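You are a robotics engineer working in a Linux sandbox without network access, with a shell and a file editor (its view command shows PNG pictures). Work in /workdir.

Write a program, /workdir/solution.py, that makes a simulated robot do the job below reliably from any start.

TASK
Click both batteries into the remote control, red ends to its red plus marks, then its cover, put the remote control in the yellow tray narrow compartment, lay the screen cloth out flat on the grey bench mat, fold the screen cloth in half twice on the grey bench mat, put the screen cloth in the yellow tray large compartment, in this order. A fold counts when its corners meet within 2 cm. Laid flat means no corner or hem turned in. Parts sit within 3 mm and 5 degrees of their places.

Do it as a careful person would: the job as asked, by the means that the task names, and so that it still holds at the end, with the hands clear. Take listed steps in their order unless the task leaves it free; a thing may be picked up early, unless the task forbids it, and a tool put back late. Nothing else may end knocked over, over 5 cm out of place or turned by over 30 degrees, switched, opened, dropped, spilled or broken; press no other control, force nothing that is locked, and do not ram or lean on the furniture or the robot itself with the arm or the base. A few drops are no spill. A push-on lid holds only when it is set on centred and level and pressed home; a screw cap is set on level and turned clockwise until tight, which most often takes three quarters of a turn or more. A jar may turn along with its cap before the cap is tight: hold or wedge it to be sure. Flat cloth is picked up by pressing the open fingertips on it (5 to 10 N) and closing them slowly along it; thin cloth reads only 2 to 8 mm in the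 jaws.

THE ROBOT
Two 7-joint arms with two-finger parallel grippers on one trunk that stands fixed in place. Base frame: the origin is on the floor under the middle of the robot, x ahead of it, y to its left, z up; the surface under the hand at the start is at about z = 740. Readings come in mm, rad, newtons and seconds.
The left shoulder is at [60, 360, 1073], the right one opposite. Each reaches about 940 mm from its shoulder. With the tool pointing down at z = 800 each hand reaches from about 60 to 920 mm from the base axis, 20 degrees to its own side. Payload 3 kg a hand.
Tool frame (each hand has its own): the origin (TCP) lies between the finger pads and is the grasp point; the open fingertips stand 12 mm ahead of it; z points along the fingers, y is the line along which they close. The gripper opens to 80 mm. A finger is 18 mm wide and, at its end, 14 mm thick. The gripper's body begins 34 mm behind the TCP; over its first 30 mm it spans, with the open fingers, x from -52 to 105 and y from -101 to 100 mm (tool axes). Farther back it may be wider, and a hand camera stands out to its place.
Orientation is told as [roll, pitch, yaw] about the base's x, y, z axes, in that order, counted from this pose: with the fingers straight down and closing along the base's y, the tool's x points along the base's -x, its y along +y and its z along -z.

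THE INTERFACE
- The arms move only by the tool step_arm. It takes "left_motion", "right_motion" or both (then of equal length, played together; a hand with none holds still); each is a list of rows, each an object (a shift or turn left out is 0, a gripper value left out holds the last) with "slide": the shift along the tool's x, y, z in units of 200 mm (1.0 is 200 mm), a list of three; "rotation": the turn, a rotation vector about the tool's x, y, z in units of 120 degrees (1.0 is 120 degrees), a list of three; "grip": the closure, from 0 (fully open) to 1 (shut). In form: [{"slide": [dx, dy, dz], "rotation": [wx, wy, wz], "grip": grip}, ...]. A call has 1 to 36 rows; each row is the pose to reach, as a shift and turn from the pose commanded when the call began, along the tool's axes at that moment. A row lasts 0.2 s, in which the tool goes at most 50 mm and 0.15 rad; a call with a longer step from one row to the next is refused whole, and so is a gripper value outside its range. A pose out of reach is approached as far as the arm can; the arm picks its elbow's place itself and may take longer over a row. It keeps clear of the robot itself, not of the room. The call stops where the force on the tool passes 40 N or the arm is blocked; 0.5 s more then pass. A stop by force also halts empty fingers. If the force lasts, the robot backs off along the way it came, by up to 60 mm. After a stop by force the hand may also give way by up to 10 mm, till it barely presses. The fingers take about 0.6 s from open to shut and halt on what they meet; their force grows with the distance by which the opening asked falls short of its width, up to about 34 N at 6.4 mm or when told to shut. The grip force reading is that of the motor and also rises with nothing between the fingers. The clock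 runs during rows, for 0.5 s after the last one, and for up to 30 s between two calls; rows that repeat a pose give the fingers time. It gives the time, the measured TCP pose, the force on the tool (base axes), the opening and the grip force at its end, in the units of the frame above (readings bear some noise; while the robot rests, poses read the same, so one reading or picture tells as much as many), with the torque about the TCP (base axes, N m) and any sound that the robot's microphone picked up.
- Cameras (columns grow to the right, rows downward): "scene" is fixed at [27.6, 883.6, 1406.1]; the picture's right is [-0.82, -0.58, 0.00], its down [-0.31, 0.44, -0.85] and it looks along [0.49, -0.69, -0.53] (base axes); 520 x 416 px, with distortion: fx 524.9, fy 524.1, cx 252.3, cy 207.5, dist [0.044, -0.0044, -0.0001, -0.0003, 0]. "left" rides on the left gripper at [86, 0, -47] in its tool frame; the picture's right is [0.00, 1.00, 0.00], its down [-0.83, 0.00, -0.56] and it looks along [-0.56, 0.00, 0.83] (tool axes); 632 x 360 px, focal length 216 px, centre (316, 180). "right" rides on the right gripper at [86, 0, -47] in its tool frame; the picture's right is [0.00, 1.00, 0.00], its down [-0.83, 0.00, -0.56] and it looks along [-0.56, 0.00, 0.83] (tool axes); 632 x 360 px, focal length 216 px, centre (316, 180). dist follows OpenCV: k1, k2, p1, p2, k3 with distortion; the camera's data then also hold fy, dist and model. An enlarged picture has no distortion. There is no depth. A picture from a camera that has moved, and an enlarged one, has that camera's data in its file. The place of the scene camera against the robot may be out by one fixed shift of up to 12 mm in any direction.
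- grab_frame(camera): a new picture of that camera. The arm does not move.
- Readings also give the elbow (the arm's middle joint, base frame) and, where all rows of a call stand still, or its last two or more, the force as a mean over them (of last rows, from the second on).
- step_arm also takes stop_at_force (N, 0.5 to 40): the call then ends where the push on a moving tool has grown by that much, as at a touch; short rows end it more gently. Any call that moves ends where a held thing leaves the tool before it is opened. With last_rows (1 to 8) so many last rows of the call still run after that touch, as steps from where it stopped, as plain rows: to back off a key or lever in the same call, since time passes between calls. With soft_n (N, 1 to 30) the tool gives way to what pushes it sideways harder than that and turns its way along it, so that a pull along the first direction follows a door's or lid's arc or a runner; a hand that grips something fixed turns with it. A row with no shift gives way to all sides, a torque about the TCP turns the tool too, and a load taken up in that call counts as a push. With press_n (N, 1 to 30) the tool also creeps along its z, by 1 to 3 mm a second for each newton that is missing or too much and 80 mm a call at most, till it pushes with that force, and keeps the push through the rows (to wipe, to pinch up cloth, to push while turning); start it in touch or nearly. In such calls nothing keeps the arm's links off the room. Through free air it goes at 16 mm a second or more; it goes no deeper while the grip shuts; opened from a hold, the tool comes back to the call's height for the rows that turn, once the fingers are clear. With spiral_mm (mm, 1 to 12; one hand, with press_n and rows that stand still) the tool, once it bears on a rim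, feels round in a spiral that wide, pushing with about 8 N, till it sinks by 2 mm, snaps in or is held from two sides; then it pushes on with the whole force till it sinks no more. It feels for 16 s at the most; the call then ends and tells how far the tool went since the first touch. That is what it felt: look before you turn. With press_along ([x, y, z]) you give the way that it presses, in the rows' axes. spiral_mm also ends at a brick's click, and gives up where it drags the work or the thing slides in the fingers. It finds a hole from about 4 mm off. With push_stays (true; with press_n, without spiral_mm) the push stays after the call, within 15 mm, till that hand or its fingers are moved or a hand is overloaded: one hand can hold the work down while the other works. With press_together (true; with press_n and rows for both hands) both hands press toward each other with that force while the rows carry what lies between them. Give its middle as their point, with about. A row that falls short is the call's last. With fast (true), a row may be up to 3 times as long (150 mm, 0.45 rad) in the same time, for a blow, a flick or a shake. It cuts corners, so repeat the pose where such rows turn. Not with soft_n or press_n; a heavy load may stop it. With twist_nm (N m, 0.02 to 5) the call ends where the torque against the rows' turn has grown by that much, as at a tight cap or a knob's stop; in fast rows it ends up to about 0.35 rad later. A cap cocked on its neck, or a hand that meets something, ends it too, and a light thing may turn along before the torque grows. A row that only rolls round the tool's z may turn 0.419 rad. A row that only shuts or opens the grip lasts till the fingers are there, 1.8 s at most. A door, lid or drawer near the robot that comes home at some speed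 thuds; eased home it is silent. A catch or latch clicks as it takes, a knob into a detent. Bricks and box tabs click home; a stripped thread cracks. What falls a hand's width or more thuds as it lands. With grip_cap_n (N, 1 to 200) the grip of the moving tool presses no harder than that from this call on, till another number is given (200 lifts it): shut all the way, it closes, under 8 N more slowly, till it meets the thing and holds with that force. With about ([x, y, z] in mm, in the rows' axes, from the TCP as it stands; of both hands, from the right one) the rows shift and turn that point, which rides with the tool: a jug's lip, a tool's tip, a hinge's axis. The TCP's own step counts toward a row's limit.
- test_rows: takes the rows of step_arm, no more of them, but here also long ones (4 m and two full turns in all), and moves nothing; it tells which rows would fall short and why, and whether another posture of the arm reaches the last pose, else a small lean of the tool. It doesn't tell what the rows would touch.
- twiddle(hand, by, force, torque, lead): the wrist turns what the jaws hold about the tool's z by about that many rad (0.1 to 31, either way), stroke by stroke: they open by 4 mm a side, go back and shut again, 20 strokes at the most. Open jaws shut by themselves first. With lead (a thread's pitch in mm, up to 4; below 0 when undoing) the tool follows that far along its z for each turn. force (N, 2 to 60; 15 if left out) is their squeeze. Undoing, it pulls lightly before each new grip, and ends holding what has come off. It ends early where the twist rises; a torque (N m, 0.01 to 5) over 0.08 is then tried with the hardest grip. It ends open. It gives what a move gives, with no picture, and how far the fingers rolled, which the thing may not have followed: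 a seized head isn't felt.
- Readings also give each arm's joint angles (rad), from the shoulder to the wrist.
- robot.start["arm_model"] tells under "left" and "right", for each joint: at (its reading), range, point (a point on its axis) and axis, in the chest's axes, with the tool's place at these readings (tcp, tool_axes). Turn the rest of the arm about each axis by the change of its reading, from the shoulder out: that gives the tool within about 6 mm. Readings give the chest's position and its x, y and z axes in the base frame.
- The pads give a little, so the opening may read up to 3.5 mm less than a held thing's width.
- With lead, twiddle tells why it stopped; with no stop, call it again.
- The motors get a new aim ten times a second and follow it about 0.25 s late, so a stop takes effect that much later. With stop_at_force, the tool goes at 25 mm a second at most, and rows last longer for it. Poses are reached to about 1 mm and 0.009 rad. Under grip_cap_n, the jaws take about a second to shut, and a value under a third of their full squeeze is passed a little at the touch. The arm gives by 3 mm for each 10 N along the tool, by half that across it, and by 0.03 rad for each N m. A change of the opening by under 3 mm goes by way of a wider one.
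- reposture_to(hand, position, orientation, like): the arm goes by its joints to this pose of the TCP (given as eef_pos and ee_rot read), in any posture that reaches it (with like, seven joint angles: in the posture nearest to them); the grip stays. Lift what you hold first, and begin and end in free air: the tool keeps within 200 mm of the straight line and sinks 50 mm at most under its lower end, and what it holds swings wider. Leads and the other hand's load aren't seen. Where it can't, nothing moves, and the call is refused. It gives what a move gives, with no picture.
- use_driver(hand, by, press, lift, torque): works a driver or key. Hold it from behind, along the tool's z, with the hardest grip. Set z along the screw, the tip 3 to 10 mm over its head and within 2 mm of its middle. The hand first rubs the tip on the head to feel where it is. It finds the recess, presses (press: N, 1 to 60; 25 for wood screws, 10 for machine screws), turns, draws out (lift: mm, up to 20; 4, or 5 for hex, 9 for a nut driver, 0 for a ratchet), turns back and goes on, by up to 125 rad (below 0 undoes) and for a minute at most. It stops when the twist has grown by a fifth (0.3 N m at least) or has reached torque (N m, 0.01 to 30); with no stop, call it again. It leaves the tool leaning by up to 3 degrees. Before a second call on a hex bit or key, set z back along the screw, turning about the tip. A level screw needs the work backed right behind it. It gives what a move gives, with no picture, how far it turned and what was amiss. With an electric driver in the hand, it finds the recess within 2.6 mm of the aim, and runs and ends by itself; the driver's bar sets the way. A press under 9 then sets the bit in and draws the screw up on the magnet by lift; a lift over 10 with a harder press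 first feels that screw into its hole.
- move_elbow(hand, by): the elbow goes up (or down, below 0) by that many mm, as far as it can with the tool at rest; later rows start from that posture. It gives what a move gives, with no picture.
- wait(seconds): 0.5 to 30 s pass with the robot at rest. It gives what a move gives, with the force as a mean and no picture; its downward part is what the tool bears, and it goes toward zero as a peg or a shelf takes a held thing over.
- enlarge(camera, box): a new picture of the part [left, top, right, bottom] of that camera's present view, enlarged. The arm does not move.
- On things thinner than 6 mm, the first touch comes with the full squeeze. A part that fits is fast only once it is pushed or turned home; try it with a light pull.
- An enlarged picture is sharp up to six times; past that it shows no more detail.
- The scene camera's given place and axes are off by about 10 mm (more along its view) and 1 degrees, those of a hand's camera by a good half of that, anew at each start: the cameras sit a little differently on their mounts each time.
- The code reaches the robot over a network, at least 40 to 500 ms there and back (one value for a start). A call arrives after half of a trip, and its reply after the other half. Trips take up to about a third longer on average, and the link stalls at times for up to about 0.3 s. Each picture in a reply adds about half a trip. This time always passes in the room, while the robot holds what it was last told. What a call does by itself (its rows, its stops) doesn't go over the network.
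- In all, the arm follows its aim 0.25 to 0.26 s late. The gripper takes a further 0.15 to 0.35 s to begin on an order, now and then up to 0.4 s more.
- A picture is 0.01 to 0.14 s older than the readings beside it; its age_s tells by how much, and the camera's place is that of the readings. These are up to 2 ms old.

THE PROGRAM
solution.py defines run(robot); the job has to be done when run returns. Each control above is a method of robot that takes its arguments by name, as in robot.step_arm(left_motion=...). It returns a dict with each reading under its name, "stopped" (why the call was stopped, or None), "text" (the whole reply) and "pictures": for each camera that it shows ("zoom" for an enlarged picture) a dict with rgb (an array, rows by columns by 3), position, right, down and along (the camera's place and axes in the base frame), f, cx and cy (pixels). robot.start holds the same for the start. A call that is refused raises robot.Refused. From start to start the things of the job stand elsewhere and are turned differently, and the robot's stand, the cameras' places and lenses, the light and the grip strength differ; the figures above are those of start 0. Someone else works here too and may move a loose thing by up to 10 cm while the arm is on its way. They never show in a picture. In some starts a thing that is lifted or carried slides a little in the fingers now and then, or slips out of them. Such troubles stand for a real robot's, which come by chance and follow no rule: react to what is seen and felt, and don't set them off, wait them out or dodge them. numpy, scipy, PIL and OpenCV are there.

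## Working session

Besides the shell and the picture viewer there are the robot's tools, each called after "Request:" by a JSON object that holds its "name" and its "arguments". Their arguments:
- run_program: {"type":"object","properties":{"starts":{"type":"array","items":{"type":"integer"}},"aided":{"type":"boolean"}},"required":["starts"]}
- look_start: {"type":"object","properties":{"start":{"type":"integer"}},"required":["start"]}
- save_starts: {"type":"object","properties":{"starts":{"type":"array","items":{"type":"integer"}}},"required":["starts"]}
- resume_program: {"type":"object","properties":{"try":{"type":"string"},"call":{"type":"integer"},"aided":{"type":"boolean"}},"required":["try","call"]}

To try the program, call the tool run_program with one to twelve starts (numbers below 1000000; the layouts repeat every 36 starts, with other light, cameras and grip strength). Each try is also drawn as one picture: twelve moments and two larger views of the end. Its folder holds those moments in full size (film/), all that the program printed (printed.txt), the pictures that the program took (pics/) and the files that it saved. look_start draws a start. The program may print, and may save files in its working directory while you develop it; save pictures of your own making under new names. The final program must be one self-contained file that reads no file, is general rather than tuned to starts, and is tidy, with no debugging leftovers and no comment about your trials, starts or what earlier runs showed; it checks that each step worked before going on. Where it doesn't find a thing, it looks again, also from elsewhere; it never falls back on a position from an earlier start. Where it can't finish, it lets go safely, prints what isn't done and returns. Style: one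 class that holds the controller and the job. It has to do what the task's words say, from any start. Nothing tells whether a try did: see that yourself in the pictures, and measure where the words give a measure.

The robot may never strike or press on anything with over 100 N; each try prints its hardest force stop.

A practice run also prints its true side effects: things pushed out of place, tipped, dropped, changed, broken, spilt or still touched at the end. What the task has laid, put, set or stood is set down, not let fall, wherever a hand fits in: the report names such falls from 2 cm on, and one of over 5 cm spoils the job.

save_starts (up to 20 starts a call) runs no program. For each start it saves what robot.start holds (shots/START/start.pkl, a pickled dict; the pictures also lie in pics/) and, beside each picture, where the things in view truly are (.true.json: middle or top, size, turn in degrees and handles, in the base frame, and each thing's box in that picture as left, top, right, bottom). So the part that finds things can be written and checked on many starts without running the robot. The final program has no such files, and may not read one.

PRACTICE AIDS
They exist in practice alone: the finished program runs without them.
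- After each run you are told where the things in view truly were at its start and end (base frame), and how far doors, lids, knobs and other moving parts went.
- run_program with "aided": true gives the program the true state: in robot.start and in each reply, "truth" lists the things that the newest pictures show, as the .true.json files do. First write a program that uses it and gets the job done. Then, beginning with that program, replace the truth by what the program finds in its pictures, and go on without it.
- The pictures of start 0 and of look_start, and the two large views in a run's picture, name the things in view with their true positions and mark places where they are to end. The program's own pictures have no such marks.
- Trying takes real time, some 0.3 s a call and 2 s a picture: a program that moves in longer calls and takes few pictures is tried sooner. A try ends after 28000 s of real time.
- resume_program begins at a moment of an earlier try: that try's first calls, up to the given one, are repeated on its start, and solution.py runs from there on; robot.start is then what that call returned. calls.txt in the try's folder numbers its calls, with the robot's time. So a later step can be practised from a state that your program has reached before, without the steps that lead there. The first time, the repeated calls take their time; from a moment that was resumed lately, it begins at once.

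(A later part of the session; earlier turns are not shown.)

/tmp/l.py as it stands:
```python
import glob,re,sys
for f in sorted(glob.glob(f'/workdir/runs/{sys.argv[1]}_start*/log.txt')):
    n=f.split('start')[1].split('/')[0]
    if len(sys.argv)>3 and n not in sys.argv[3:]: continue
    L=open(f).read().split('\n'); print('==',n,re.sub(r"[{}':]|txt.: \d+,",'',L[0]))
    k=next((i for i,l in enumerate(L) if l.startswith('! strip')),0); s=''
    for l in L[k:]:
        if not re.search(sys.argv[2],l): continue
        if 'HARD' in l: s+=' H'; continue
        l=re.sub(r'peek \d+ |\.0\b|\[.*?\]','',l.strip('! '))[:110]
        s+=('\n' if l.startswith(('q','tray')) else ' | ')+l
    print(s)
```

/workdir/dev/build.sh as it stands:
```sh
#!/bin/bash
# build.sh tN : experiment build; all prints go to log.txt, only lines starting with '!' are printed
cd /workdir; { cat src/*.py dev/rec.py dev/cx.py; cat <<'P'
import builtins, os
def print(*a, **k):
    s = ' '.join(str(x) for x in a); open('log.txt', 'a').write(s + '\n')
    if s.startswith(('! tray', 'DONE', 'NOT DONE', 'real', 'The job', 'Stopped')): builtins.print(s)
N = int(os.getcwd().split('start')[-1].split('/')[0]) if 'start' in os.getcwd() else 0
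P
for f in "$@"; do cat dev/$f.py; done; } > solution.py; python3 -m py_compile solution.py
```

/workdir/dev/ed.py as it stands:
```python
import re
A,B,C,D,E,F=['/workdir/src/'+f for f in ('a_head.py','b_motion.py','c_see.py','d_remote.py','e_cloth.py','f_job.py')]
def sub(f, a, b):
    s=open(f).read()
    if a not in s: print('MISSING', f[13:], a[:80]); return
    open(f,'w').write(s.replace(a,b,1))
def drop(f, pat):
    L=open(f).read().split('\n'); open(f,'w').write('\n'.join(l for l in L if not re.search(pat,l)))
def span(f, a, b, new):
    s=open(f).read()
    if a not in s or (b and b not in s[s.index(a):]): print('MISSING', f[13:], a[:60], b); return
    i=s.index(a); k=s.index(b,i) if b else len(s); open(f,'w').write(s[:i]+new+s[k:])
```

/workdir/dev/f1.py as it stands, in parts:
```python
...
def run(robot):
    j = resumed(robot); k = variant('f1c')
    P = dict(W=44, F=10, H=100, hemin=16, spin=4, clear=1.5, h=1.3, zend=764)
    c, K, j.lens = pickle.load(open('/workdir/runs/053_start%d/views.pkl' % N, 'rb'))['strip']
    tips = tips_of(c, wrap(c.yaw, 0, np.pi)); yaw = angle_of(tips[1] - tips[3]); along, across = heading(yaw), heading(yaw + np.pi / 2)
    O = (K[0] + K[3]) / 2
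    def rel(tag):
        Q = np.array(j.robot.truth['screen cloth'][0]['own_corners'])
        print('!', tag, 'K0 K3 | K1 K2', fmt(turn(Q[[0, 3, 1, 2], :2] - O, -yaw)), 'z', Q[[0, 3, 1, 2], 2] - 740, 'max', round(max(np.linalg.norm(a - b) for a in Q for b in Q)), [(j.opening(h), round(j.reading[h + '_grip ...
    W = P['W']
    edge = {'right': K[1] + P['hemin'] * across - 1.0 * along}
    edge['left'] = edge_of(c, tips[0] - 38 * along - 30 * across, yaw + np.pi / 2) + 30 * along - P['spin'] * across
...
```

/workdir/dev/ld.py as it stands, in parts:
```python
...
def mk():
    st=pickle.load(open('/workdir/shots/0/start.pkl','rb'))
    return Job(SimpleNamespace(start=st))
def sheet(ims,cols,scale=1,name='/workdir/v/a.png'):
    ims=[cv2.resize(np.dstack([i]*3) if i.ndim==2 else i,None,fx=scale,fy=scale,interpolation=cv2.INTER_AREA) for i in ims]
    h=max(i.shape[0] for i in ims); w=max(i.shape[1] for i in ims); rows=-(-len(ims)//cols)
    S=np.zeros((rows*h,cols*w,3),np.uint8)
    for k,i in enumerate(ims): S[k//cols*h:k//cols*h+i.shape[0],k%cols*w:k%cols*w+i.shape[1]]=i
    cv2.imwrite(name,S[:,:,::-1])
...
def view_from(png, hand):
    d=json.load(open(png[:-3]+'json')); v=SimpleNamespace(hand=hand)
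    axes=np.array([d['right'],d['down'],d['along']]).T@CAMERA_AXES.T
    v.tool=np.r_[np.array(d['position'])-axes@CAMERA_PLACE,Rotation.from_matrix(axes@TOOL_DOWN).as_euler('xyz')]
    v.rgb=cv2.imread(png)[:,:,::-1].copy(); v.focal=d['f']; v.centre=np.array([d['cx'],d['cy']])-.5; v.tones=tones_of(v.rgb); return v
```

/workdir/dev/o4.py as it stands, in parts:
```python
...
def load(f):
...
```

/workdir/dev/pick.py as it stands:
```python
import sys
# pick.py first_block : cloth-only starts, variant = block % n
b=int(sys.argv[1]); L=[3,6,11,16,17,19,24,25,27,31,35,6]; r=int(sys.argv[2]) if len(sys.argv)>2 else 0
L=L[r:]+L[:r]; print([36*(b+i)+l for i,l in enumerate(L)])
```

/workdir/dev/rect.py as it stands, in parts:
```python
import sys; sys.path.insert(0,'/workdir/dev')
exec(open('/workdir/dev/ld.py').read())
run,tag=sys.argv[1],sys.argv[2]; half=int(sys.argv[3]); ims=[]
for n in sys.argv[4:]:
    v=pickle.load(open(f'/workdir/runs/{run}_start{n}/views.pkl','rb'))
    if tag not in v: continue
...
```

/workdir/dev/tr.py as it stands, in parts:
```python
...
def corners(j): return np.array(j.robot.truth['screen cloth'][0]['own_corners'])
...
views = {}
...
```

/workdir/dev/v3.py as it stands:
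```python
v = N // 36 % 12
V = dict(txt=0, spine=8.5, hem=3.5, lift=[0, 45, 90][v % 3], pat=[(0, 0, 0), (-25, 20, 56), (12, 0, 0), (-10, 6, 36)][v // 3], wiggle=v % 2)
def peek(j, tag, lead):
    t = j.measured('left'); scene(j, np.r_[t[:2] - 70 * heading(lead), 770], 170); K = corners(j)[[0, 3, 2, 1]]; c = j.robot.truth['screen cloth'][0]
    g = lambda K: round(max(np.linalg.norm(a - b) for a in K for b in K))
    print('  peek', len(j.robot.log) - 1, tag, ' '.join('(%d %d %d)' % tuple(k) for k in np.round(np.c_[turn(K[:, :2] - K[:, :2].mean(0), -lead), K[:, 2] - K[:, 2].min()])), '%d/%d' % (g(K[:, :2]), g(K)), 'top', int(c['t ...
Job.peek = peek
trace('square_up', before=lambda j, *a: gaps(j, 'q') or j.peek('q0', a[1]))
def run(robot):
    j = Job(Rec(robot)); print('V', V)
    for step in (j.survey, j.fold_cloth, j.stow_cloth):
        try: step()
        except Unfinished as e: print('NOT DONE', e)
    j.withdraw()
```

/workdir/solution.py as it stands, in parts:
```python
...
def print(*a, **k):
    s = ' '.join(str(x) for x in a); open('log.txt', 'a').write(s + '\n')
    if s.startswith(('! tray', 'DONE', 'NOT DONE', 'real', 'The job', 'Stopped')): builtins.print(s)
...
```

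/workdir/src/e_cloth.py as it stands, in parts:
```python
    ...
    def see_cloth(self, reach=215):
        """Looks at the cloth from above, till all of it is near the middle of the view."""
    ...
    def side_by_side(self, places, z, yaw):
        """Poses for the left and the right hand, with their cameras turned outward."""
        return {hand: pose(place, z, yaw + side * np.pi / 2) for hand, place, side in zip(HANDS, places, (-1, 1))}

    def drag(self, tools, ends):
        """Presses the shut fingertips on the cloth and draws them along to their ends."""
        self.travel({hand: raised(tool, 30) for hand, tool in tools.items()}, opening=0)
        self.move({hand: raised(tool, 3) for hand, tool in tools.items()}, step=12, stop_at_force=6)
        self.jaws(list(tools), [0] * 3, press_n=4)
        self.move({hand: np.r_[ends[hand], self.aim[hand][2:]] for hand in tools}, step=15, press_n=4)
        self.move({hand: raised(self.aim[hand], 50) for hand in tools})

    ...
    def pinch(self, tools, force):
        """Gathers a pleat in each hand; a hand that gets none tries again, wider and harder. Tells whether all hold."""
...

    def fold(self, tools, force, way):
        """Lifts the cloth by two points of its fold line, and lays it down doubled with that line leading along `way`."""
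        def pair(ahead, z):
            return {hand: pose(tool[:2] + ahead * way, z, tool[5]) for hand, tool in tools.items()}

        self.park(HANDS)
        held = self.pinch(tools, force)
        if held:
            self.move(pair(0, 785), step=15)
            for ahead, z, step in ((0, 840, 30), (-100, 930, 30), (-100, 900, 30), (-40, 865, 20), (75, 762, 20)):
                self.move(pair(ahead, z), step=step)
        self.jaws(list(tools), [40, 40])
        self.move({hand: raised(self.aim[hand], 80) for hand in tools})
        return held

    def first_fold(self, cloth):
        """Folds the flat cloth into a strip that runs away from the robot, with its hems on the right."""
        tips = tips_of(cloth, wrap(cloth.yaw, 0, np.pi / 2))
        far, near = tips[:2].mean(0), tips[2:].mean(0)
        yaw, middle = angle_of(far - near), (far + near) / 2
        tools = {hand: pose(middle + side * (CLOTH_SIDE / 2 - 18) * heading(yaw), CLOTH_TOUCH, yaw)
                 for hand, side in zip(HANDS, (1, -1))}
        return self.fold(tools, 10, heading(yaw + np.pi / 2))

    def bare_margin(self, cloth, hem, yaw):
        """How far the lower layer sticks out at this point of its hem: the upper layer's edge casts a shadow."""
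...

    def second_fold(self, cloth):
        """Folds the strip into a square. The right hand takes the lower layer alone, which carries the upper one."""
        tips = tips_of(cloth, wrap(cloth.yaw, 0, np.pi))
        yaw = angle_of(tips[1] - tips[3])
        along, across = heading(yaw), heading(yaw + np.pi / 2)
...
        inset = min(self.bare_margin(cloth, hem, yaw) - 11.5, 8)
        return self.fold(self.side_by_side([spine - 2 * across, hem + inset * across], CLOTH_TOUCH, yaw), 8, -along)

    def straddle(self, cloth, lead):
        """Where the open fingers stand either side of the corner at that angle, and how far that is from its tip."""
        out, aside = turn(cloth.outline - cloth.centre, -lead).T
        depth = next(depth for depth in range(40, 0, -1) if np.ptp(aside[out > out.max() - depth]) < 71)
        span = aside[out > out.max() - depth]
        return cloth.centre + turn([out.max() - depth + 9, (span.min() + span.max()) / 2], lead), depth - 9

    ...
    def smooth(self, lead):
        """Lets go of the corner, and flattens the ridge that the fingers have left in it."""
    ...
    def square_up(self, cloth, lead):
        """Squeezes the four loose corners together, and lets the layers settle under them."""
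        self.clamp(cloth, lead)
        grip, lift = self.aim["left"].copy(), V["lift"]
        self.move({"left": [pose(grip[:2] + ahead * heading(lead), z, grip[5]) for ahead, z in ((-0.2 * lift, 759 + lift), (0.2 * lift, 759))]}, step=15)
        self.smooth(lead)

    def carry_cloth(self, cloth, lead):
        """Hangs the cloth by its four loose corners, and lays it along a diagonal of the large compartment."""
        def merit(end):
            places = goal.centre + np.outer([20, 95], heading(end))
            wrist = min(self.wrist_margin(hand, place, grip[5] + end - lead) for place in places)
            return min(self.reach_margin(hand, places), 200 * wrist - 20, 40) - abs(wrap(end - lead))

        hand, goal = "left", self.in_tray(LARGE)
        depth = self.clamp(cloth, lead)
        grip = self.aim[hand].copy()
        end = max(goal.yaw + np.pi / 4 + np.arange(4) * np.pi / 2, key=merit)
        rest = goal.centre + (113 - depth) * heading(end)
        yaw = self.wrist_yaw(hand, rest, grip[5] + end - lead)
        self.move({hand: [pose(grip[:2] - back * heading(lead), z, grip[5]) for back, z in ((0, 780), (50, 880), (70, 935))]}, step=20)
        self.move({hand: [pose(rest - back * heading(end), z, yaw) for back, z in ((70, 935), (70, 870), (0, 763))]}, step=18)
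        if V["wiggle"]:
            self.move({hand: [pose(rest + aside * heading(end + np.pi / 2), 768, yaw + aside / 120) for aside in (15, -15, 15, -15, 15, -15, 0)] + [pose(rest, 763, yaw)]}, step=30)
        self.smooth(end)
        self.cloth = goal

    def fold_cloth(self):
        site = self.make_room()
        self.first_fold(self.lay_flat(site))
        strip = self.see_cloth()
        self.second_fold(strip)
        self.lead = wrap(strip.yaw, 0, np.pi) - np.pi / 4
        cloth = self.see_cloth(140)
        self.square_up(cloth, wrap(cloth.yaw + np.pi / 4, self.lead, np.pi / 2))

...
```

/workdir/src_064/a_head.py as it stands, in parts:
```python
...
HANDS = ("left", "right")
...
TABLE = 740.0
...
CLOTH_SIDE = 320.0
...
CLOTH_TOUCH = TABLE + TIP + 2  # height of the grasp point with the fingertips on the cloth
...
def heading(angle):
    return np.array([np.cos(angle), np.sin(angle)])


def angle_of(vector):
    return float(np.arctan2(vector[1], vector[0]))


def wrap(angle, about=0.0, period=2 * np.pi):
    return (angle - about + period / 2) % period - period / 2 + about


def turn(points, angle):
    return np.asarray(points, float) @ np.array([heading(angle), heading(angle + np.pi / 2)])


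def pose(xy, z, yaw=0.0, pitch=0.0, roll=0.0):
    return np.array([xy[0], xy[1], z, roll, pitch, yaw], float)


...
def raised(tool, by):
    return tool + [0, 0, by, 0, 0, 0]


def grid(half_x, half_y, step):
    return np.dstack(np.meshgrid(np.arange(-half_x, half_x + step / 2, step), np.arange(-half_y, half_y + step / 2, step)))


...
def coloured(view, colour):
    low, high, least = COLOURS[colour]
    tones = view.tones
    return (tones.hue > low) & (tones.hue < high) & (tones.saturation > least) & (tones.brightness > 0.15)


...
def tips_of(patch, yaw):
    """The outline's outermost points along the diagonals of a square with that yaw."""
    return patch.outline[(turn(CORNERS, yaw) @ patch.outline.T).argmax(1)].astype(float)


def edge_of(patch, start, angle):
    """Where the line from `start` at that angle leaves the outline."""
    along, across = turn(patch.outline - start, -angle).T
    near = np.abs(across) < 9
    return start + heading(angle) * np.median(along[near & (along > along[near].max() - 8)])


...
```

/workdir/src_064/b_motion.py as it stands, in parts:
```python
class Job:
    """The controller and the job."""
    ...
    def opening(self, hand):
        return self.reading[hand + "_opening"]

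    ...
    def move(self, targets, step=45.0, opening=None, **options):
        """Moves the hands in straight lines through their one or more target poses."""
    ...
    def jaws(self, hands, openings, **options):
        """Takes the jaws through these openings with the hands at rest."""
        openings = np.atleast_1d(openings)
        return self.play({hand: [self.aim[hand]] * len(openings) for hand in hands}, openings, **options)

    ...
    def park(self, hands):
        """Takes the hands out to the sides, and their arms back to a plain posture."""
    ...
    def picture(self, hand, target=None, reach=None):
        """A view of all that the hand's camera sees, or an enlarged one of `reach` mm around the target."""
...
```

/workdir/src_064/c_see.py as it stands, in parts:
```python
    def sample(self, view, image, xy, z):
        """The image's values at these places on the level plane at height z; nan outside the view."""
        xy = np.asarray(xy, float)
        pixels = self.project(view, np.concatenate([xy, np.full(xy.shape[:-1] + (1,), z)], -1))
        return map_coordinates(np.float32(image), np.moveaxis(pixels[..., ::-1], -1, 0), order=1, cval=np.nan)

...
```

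```bash
cd /workdir; python3 /tmp/l.py 067 '^! q |HARD|shut|NOT|peek' | sed 's/V  spine 8.5, hem 3.5, //; s/| shut //; s/| q0 .*) \([0-9]*\/[0-9]*\) top \([0-9]*\) \([0-9.]*\)  *\([0-9.]*\/\)/&/' | python3 -c "
import sys,re
for l in sys.stdin:
    l=re.sub(r'q0 (\([^)]*\) ){4}','',l); l=re.sub(r'free (\([^)]*\) ){4}','free ',l); print(l.rstrip())"
```

```text
== 4344 lift 0, pat (0, 0, 0), wiggle 0
 7.4/30 2.4/30
q (7 -14) (2 -4) (0 4) (-8 14) max 32
32/33 top 772 0.27 3.6/8 | free 22/29 top 770 0.26 | pat (8 -8 2) (-3 4 0) (0 0 2) (-5 4 5) 18/19 top 771 0.26 | shut 5/30 | free 11/25 top 777 0.25 | pat (4 -11 0) (0 4 1) (1 8 2) (-4 0 9) 19/19 top 772 0.26
== 4381 lift 45, pat (0, 0, 0), wiggle 1
 2.9/29 2.2/29
q (4 -5) (-10 -13) (1 5) (5 13) max 30
30/30 top 759 0.26 6.9/29 | free 25/27 top 779 0.23 | pat (-2 -17 2) (-9 -12 1) (1 23 0) (10 7 2) 40/40 top 770 0.25 | shut 7.6/6 | free 21/21 top 782 0.22 | pat (-1 -10 0) (-11 -3 5) (0 13 0) (11 0 0) 23/23 top 777 0.23
== 4419 lift 90, pat (0, 0, 0), wiggle 0
 3.4/32 2.1/36
q (9 -15) (3 -4) (-6 7) (-6 12) max 31
31/31 top 773 0.27 5.1/35 | free 17/18 top 778 0.21 | pat (8 6 2) (0 -8 0) (-6 -1 4) (-2 3 3) 17/17 top 775 0.22 | shut 5.5/32 | free 13/15 top 783 0.22 | pat (7 -1 0) (-1 -8 2) (-5 1 3) (-1 9 0) 17/17 top 780 0.23
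== 4459 lift 0, pat (-25, 20, 56), wiggle 1
 3.3/24 3/8
q (5 -12) (-4 1) (-3 6) (2 5) max 19
19/19 top 762 0.27 4.7/24 | free 8/21 top 766 0.26 | pat (2 -3 0) (-3 3 4) (-1 1 6) (2 -1 8) 7/8 top 760 0.26 | shut 5.1/17 | free 14/19 top 780 0.23 | pat (4 -5 0) (-6 5 2) (0 2 4) (2 -3 5) 14/14 top 776 0.25
== 4499 lift 45, pat (-25, 20, 56), wiggle 0
 3.2/29 2.1/27
q (5 10) (-3 22) (-1 -18) (-1 -13) max 40
40/41 top 760 0.28 3.4/27 | free 16/17 top 774 0.25 | pat (8 11 0) (-1 13 5) (-3 -10 0) (-4 -14 2) 27/27 top 759 0.27 | shut 3.7/27 | free 14/16 top 784 0.2 | pat (6 -3 0) (-3 15 2) (-1 -4 5) (-2 -8 7) 23/24 top 778 0.21
== 4506 lift 90, pat (-25, 20, 56), wiggle 1
 3/31 2.6/15
q (4 -11) (-4 2) (0 3) (0 6) max 17
17/18 top 759 0.27 7.1/26 | free 10/18 top 787 0.19 | pat (2 7 0) (-5 -5 3) (-2 -1 2) (5 -1 8) 13/13 top 779 0.2 H | shut 7.3/22 | free 13/14 top 788 0.19 | pat (-1 4 0) (-7 -3 2) (1 -3 1) (8 3 0) 16/17 top 781 0.21
== 4539 lift 0, pat (12, 0, 0), wiggle 0
 2.8/35 1.8/35
q (3 1) (-9 -15) (4 4) (2 11) max 28
28/28 top 763 0.26 5.7/31 | free 24/24 top 769 0.24 | pat (3 -17 0) (-13 3 0) (2 11 0) (8 3 3) 28/28 top 764 0.25 | shut 6.2/28 | free 23/65 top 823 0.22 | pat (-1 -10 0) (-16 6 3) (7 5 0) (10 0 2) 27/27 top 775 0.24
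== 4578 lift 45, pat (12, 0, 0), wiggle 1
 1.6/29 2.1/39
q (-2 -7) (-6 2) (3 -1) (5 5) max 14
14/15 top 771 0.26 4/37 | free 26/26 top 775 0.23 | pat (-3 -14 3) (-6 -2 0) (-1 6 0) (9 10 0) 27/27 top 776 0.24 | shut 4.9/38 | free 26/63 top 822 0.2 | pat (-5 -13 1) (-7 1 2) (-1 17 0) (12 -5 0) 30/30 top 781 0.22
== 4619 lift 90, pat (12, 0, 0), wiggle 0
 3.1/36 2.3/32
q (2 3) (-12 -14) (5 3) (6 7) max 28
28/28 top 766 0.26 3.7/36 | free 24/24 top 783 0.21 | pat (4 4 0) (-16 -13 2) (3 9 0) (9 0 0) 29/29 top 781 0.21 | shut 4.7/36 | free 38/55 top 809 0.2 | pat (0 -2 0) (-18 -17 0) (6 12 0) (12 7 0) 39/39 top 785 0.2
== 4660 lift 0, pat (-10, 6, 36), wiggle 1
 3.3/30 2.5/16
q (3 -13) (-4 1) (0 5) (1 8) max 21
21/21 top 759 0.27 4.7/30 | free 6/19 top 764 0.25 | pat (2 -2 0) (-3 -1 4) (-1 5 4) (2 -1 11) 8/11 top 761 0.26 | shut 5.9/21 | free 8/27 top 784 0.23 | pat (0 5 0) (-4 -2 1) (1 -1 1) (4 -2 6) 8/10 top 771 0.25
== 4697 lift 45, pat (-10, 6, 36), wiggle 0
 6/32 2/32
q (8 -14) (1 0) (-4 6) (-4 9) max 26
26/27 top 762 0.28 5.4/32 | free 12/23 top 776 0.23 | pat (-2 12 0) (1 -3 7) (0 -6 13) (1 -3 13) 18/22 top 766 0.25 | shut 7.2/24 | free 13/27 top 788 0.21 | pat (4 -6 0) (-1 7 1) (-3 -4 7) (0 3 5) 13/13 top 772 0.24
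== 4735 lift 90, pat (-10, 6, 36), wiggle 1
 7.6/29 2.3/28
q (10 -16) (4 -5) (-5 5) (-9 16) max 37
37/37 top 765 0.27 5.7/17 | free 8/12 top 776 0.19 | pat (4 -1 0) (3 -2 7) (-5 -1 8) (-2 5 7) 9/12 top 775 0.2 | shut 6.5/20 | free 4/13 top 784 0.21 | pat (0 3 0) (1 -4 1) (-3 -2 3) (2 3 3) 7/7 top 776 0.23
```

```bash
cd /workdir
ls runs/067_start4381/pics | tail -32 | grep -v json | tr '\n' ' '; grep -a "^#" runs/067_start4381/log.txt; cat dev/ld.py; sed -n '/def find_cloth/,/^    def /p' src/c_see.py
```

```text
037_zoom.png 041_zoom.png 056_zoom.png 071_zoom.png 102_zoom.png 103_zoom.png 126_zoom.png 127_scene.png 128_zoom.png 140_zoom.png 146_zoom.png 150_zoom.png 153_zoom.png 173_zoom.png 178_zoom.png 181_zoom.png #28 make_room t41 r67
#30 lay_flat t46 r74
#57 first_fold t96 r149
#80 second_fold t152 r307
#125 carry_cloth t245 r558
#150 withdraw t307 r725
import sys, pickle, glob, numpy as np, cv2
src=''.join(open(f).read() for f in sorted(glob.glob('/workdir/src/*.py')))
exec(src.split('\ndef run(robot)')[0])
def mk():
    st=pickle.load(open('/workdir/shots/0/start.pkl','rb'))
    return Job(SimpleNamespace(start=st))
def sheet(ims,cols,scale=1,name='/workdir/v/a.png'):
    ims=[cv2.resize(np.dstack([i]*3) if i.ndim==2 else i,None,fx=scale,fy=scale,interpolation=cv2.INTER_AREA) for i in ims]
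    h=max(i.shape[0] for i in ims); w=max(i.shape[1] for i in ims); rows=-(-len(ims)//cols)
    S=np.zeros((rows*h,cols*w,3),np.uint8)
    for k,i in enumerate(ims): S[k//cols*h:k//cols*h+i.shape[0],k%cols*w:k%cols*w+i.shape[1]]=i
    cv2.imwrite(name,S[:,:,::-1])
import json
def view_from(png, hand):
    d=json.load(open(png[:-3]+'json')); v=SimpleNamespace(hand=hand)
    axes=np.array([d['right'],d['down'],d['along']]).T@CAMERA_AXES.T
    v.tool=np.r_[np.array(d['position'])-axes@CAMERA_PLACE,Rotation.from_matrix(axes@TOOL_DOWN).as_euler('xyz')]
    v.rgb=cv2.imread(png)[:,:,::-1].copy(); v.focal=d['f']; v.centre=np.array([d['cx'],d['cy']])-.5; v.tones=tones_of(v.rgb); return v
    def find_cloth(self, view):
        """The largest orange patch on the mat."""
        for patch in self.patches(view, coloured(view, "orange"), TABLE + 2, 9000):
            if gap_to(self.mat, patch.centre) < 0:
                patch.z, patch.view = TABLE + 2, view
                return patch
        return None

    def find_tray(self, view):
```

```bash
cd /workdir && cat > /tmp/h.py <<'P'
exec(open('/workdir/dev/ld.py').read())
ims=[]
for tag in sys.argv[1:]:
    run,n=tag.split('_'); d=f'/workdir/runs/{run}_start{n}'
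    V_=pickle.load(open(d+'/views.pkl','rb')); c,K,lens=V_['strip']; j=mk(); j.lens=lens
    fs=sorted(glob.glob(d+'/pics/*_zoom.png'))
    k=[i for i,f in enumerate(fs) if np.array_equal(cv2.imread(f)[:,:,::-1].shape,c.view.rgb.shape) and np.abs(cv2.imread(f)[:,:,::-1].astype(int)-c.view.rgb).mean()<0.5][0]
    v=view_from(fs[k+1],'left'); j.picture=lambda *a: v
    tips=tips_of(c,wrap(c.yaw,0,np.pi)); yaw=angle_of(tips[1]-tips[3]); along,across=heading(yaw),heading(yaw+np.pi/2)
    hem=edge_of(c,(tips[1]+tips[3])/2+3.5*along+40*across,yaw-np.pi/2); m=j.bare_margin(c,hem,yaw); inset=min(m-11.5,8)
    mid=(K[[0,3]].mean(0)+K[[1,2]].mean(0))/2; L=(K[3]+K[2])/2
    print(tag,'margin',m,'hem-mid',turn(hem-mid,-yaw).round(1),'hem-Lmid',turn(hem-L,-yaw).round(1),'K-tip',turn(K[[0,3]]-tips[3],-yaw).round().tolist(),turn(K[[1,2]]-tips[1],-yaw).round().tolist())
    g=grid(65,25,0.25); P=hem+turn(g+[0,8],yaw)
    im=np.dstack([np.nan_to_num(j.sample(v,v.rgb[...,q],P,c.z)) for q in range(3)]); im=np.uint8(np.clip((im/np.median(im[120:,:,0])-0.5)*400,0,255))[...,0]; im=np.dstack([im]*3).copy()
    for s in (-1,1): cv2.rectangle(im,(int((65+25*s)*4),int((17+inset-9)*4)),(int((65+39*s)*4),int((17+inset+9)*4)),(255,0,0),1)
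    cv2.putText(im,tag,(3,14),0,0.5,(255,255,0),1); ims.append(im)
sheet(ims,3)
P
python3 /tmp/h.py 067_4381 067_4539 067_4619 066_4254 066_4295 067_4499 067_4459 067_4506 067_4660 067_4344 067_4419 067_4578
```

```text
067_4381 margin 9.0 hem-mid [  1.3 -10.6] hem-Lmid [ -2.6 -13. ] K-tip [[-0.0, -0.0], [9.0, 7.0]] [[-3.0, -3.0], [3.0, -1.0]]
067_4539 margin 9.0 hem-mid [  2.1 -10.4] hem-Lmid [ -1.2 -12.2] K-tip [[0.0, -1.0], [8.0, 7.0]] [[-4.0, -0.0], [2.0, -2.0]]
067_4619 margin 10.0 hem-mid [ 3.3 -8. ] hem-Lmid [  0.3 -10.8] K-tip [[-1.0, -1.0], [6.0, 6.0]] [[-5.0, -4.0], [1.0, -1.0]]
066_4254 margin 10.5 hem-mid [  1.7 -12.5] hem-Lmid [ -0.4 -14.3] K-tip [[1.0, -0.0], [5.0, 9.0]] [[-2.0, 2.0], [3.0, -0.0]]
066_4295 margin 11.0 hem-mid [ 2.5 -9.8] hem-Lmid [ -1.2 -12. ] K-tip [[-0.0, -0.0], [9.0, 7.0]] [[-5.0, -3.0], [1.0, -1.0]]
067_4499 margin 9.5 hem-mid [  3.8 -11.2] hem-Lmid [  1.4 -13.3] K-tip [[-2.0, 0.0], [4.0, 11.0]] [[-3.0, 2.0], [1.0, -1.0]]
067_4459 margin 12.5 hem-mid [  2. -13.] hem-Lmid [ -1.7 -15.6] K-tip [[0.0, 1.0], [8.0, 7.0]] [[-4.0, -3.0], [2.0, 1.0]]
067_4506 margin 11.0 hem-mid [  2.8 -13.2] hem-Lmid [  0.9 -14.8] K-tip [[-1.0, 0.0], [3.0, 9.0]] [[-1.0, 2.0], [2.0, -0.0]]
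067_4660 margin 12.0 hem-mid [  0.7 -10.6] hem-Lmid [ -2.1 -12.1] K-tip [[3.0, -2.0], [8.0, 7.0]] [[-2.0, -0.0], [3.0, -2.0]]
067_4344 margin 12.0 hem-mid [  4.4 -10.5] hem-Lmid [  1.6 -12.1] K-tip [[-2.0, -1.0], [4.0, 6.0]] [[-5.0, -0.0], [-0.0, -1.0]]
067_4419 margin 10.0 hem-mid [ 3.1 -8.3] hem-Lmid [  0.  -10.1] K-tip [[-0.0, -1.0], [6.0, 5.0]] [[-5.0, -3.0], [1.0, -2.0]]
067_4578 margin 8.0 hem-mid [ 3.7 -9.6] hem-Lmid [  1.  -11.9] K-tip [[-1.0, -0.0], [4.0, 9.0]] [[-4.0, -2.0], [1.0, -2.0]]
```

View /workdir/v/a.png

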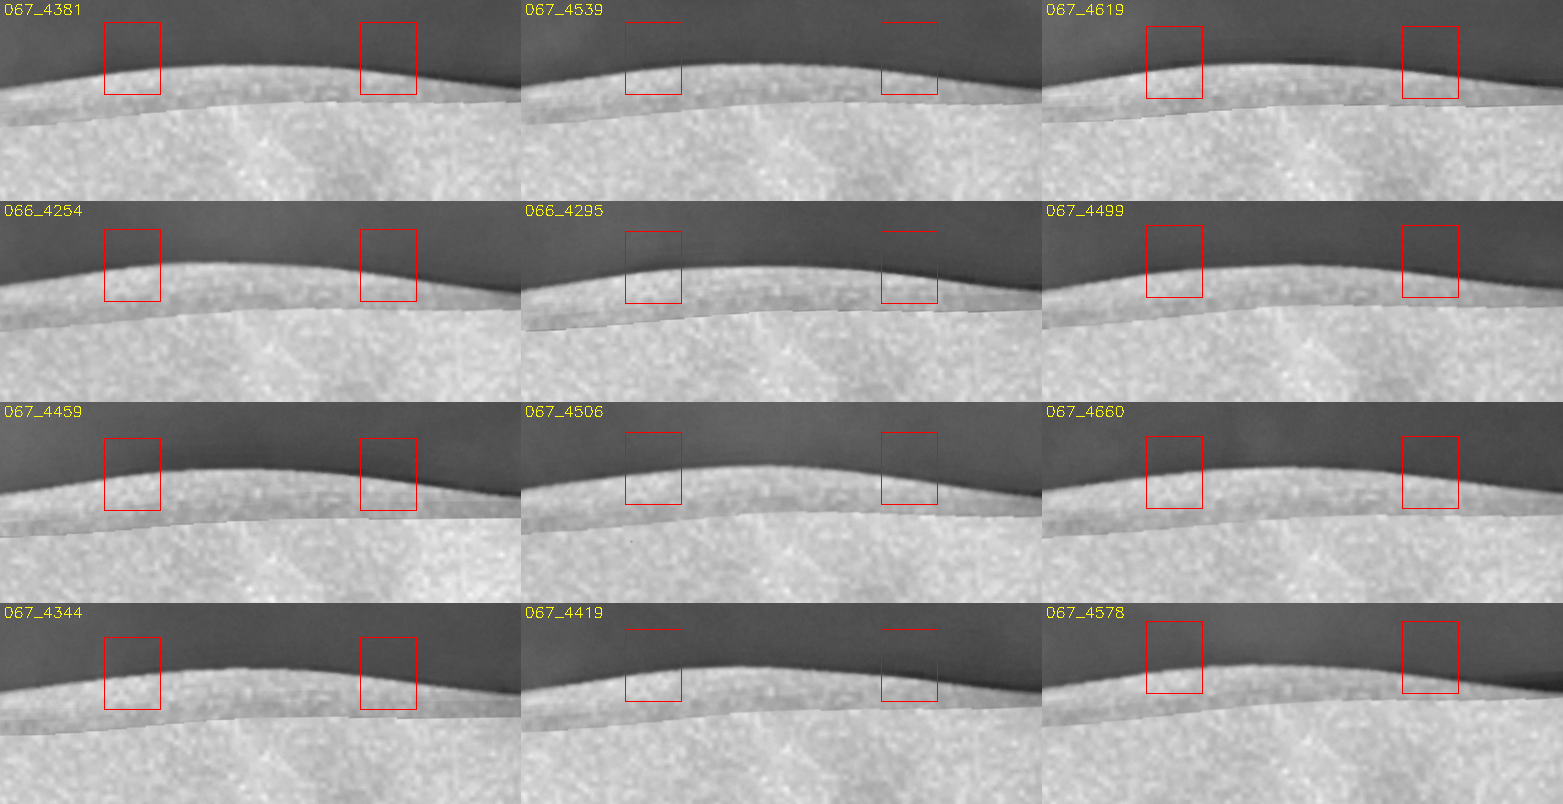

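```bash
cd /workdir && cat > /tmp/e.py <<'P'
exec(open('/workdir/dev/ed.py').read())
span(E,'    def fold(','    def first_fold','''    def take_up(self, tools, force):
        """Pinches the cloth at two points of its fold line and lifts them a little. Tells whether both hands hold."""
        self.park(HANDS)
        held = self.pinch(tools, force)
        self.move({hand: pose(tool, 785, tool[5]) for hand, tool in tools.items()}, step=15)
        return held and min(map(self.opening, HANDS)) > 1.2

    def lay_down(self, tools, path):
        """Takes the held fold line along a path of shifts and heights, and lets go of it."""
        for shift, z in path:
            self.move({hand: pose(tool[:2] + shift, z, tool[5]) for hand, tool in tools.items()}, step=30 if z > 880 else 20)
        self.jaws(HANDS, [40, 40])
        self.move({hand: raised(self.aim[hand], 80) for hand in HANDS})

    def double(self, tools, way):
        """Hangs the cloth by its fold line, and lays it down with that line leading along `way`."""
        self.lay_down(tools, [(ahead * way, z) for ahead, z in ((0, 840), (-100, 930), (-100, 900), (-40, 865), (75, 762))])

''')
sub(E,'''        return self.fold(tools, 10, heading(yaw + np.pi / 2))
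''','''        self.take_up(tools, 10)
        self.double(tools, heading(yaw + np.pi / 2))
''')
span(E,'    def second_fold(','    def straddle','''    def hem_reach(self, yaw):
        """How far the hem lies out on the mat behind and ahead of the right hand, which holds it."""
        view, band = self.picture("right"), grid(190, 25, 1.0) + [0, 25]
        along = band[self.sample(view, coloured(view, "orange"), self.aim["right"][:2] + turn(band, yaw), TABLE + 2) > 0.5][:, 0]
        return np.sort(along)[[3, -4]]

    def stretch(self, strip):
        """Draws the two ends of the strip back out to where they lay."""
        cloth, yaw = self.see_cloth(), wrap(strip.yaw, 0, np.pi)
        for hand, way in zip(HANDS, (yaw, yaw + np.pi)):
            start = edge_of(cloth, strip.centre, way) - 25 * heading(way)
            self.drag({hand: pose(start, CLOTH_TOUCH, yaw)}, {hand: strip.centre + (CLOTH_SIDE / 2 - 20) * heading(way)})

    def second_fold(self, cloth):
        """Folds the strip into a square. The right hand takes the lower layer alone, which carries the upper one."""
        tips = tips_of(cloth, wrap(cloth.yaw, 0, np.pi))
        yaw = angle_of(tips[1] - tips[3])
        along, across = heading(yaw), heading(yaw + np.pi / 2)
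        spine = edge_of(cloth, (tips[0] + tips[2]) / 2 + V["spine"] * along - 40 * across, yaw + np.pi / 2)
        hem = edge_of(cloth, (tips[1] + tips[3]) / 2 + V["hem"] * along + 40 * across, yaw - np.pi / 2)
        inset = np.clip(self.bare_margin(cloth, hem, yaw) - 11, -5, 8)
        tools = self.side_by_side([spine - 2 * across, hem + inset * across], CLOTH_TOUCH, yaw)
        self.take_up(tools, 8)
        self.tent(self.hem_reach(yaw), yaw)
        if V["undo"]:
            self.lay_down(tools, [(0, 762)])
            self.stretch(cloth)
        else:
            self.double(tools, -along)

''')
sub(E,'''        strip = self.see_cloth()
        self.second_fold(strip)
''','''        for V["undo"], V["hem"] in ((1, V["first"]), (0, 6)):
            strip = self.see_cloth()
            self.second_fold(strip)
''')
span(E,'''        grip, lift = self.aim''','''        self.smooth(lead)''','''        self.move({"left": raised(self.aim["left"], 5)})
''')
span(E,'''        if V["wiggle"]''','''        self.smooth(end)''','')
P
python3 /tmp/e.py
cat > dev/v4.py <<'P'
v = N // 36 % 12
V = dict(txt=0, spine=8, first=[1, 6, 11][v % 3], pat=[(-10, 6, 36), (-18, 10, 42)][v // 3 % 2])
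def tent(j, reach, yaw):
    K = corners(j)[[0, 3, 2, 1]]; print('  tent', V['hem'], reach, turn(K[:, :2] - j.aim['right'][:2], -yaw)[:, 0].round().astype(int), [j.opening(h) for h in HANDS])
Job.tent = tent
P
sed -n '3,$p' dev/v3.py >> dev/v4.py; dev/build.sh tr v4; python3 dev/pick.py 132 9
```

```text
[4783, 4823, 4830, 4863, 4902, 4943, 4984, 5021, 5059, 5100, 5137, 5175]
```

```bash
cd /workdir && ls && wc -l src/*
```

```text
__pycache__
dev
pics
runs
shots
solution.py
src
src_057
src_061
src_064
start0
v
var
  178 src/a_head.py
  213 src/b_motion.py
  170 src/c_see.py
  328 src/d_remote.py
  239 src/e_cloth.py
   31 src/f_job.py
 1159 total
```

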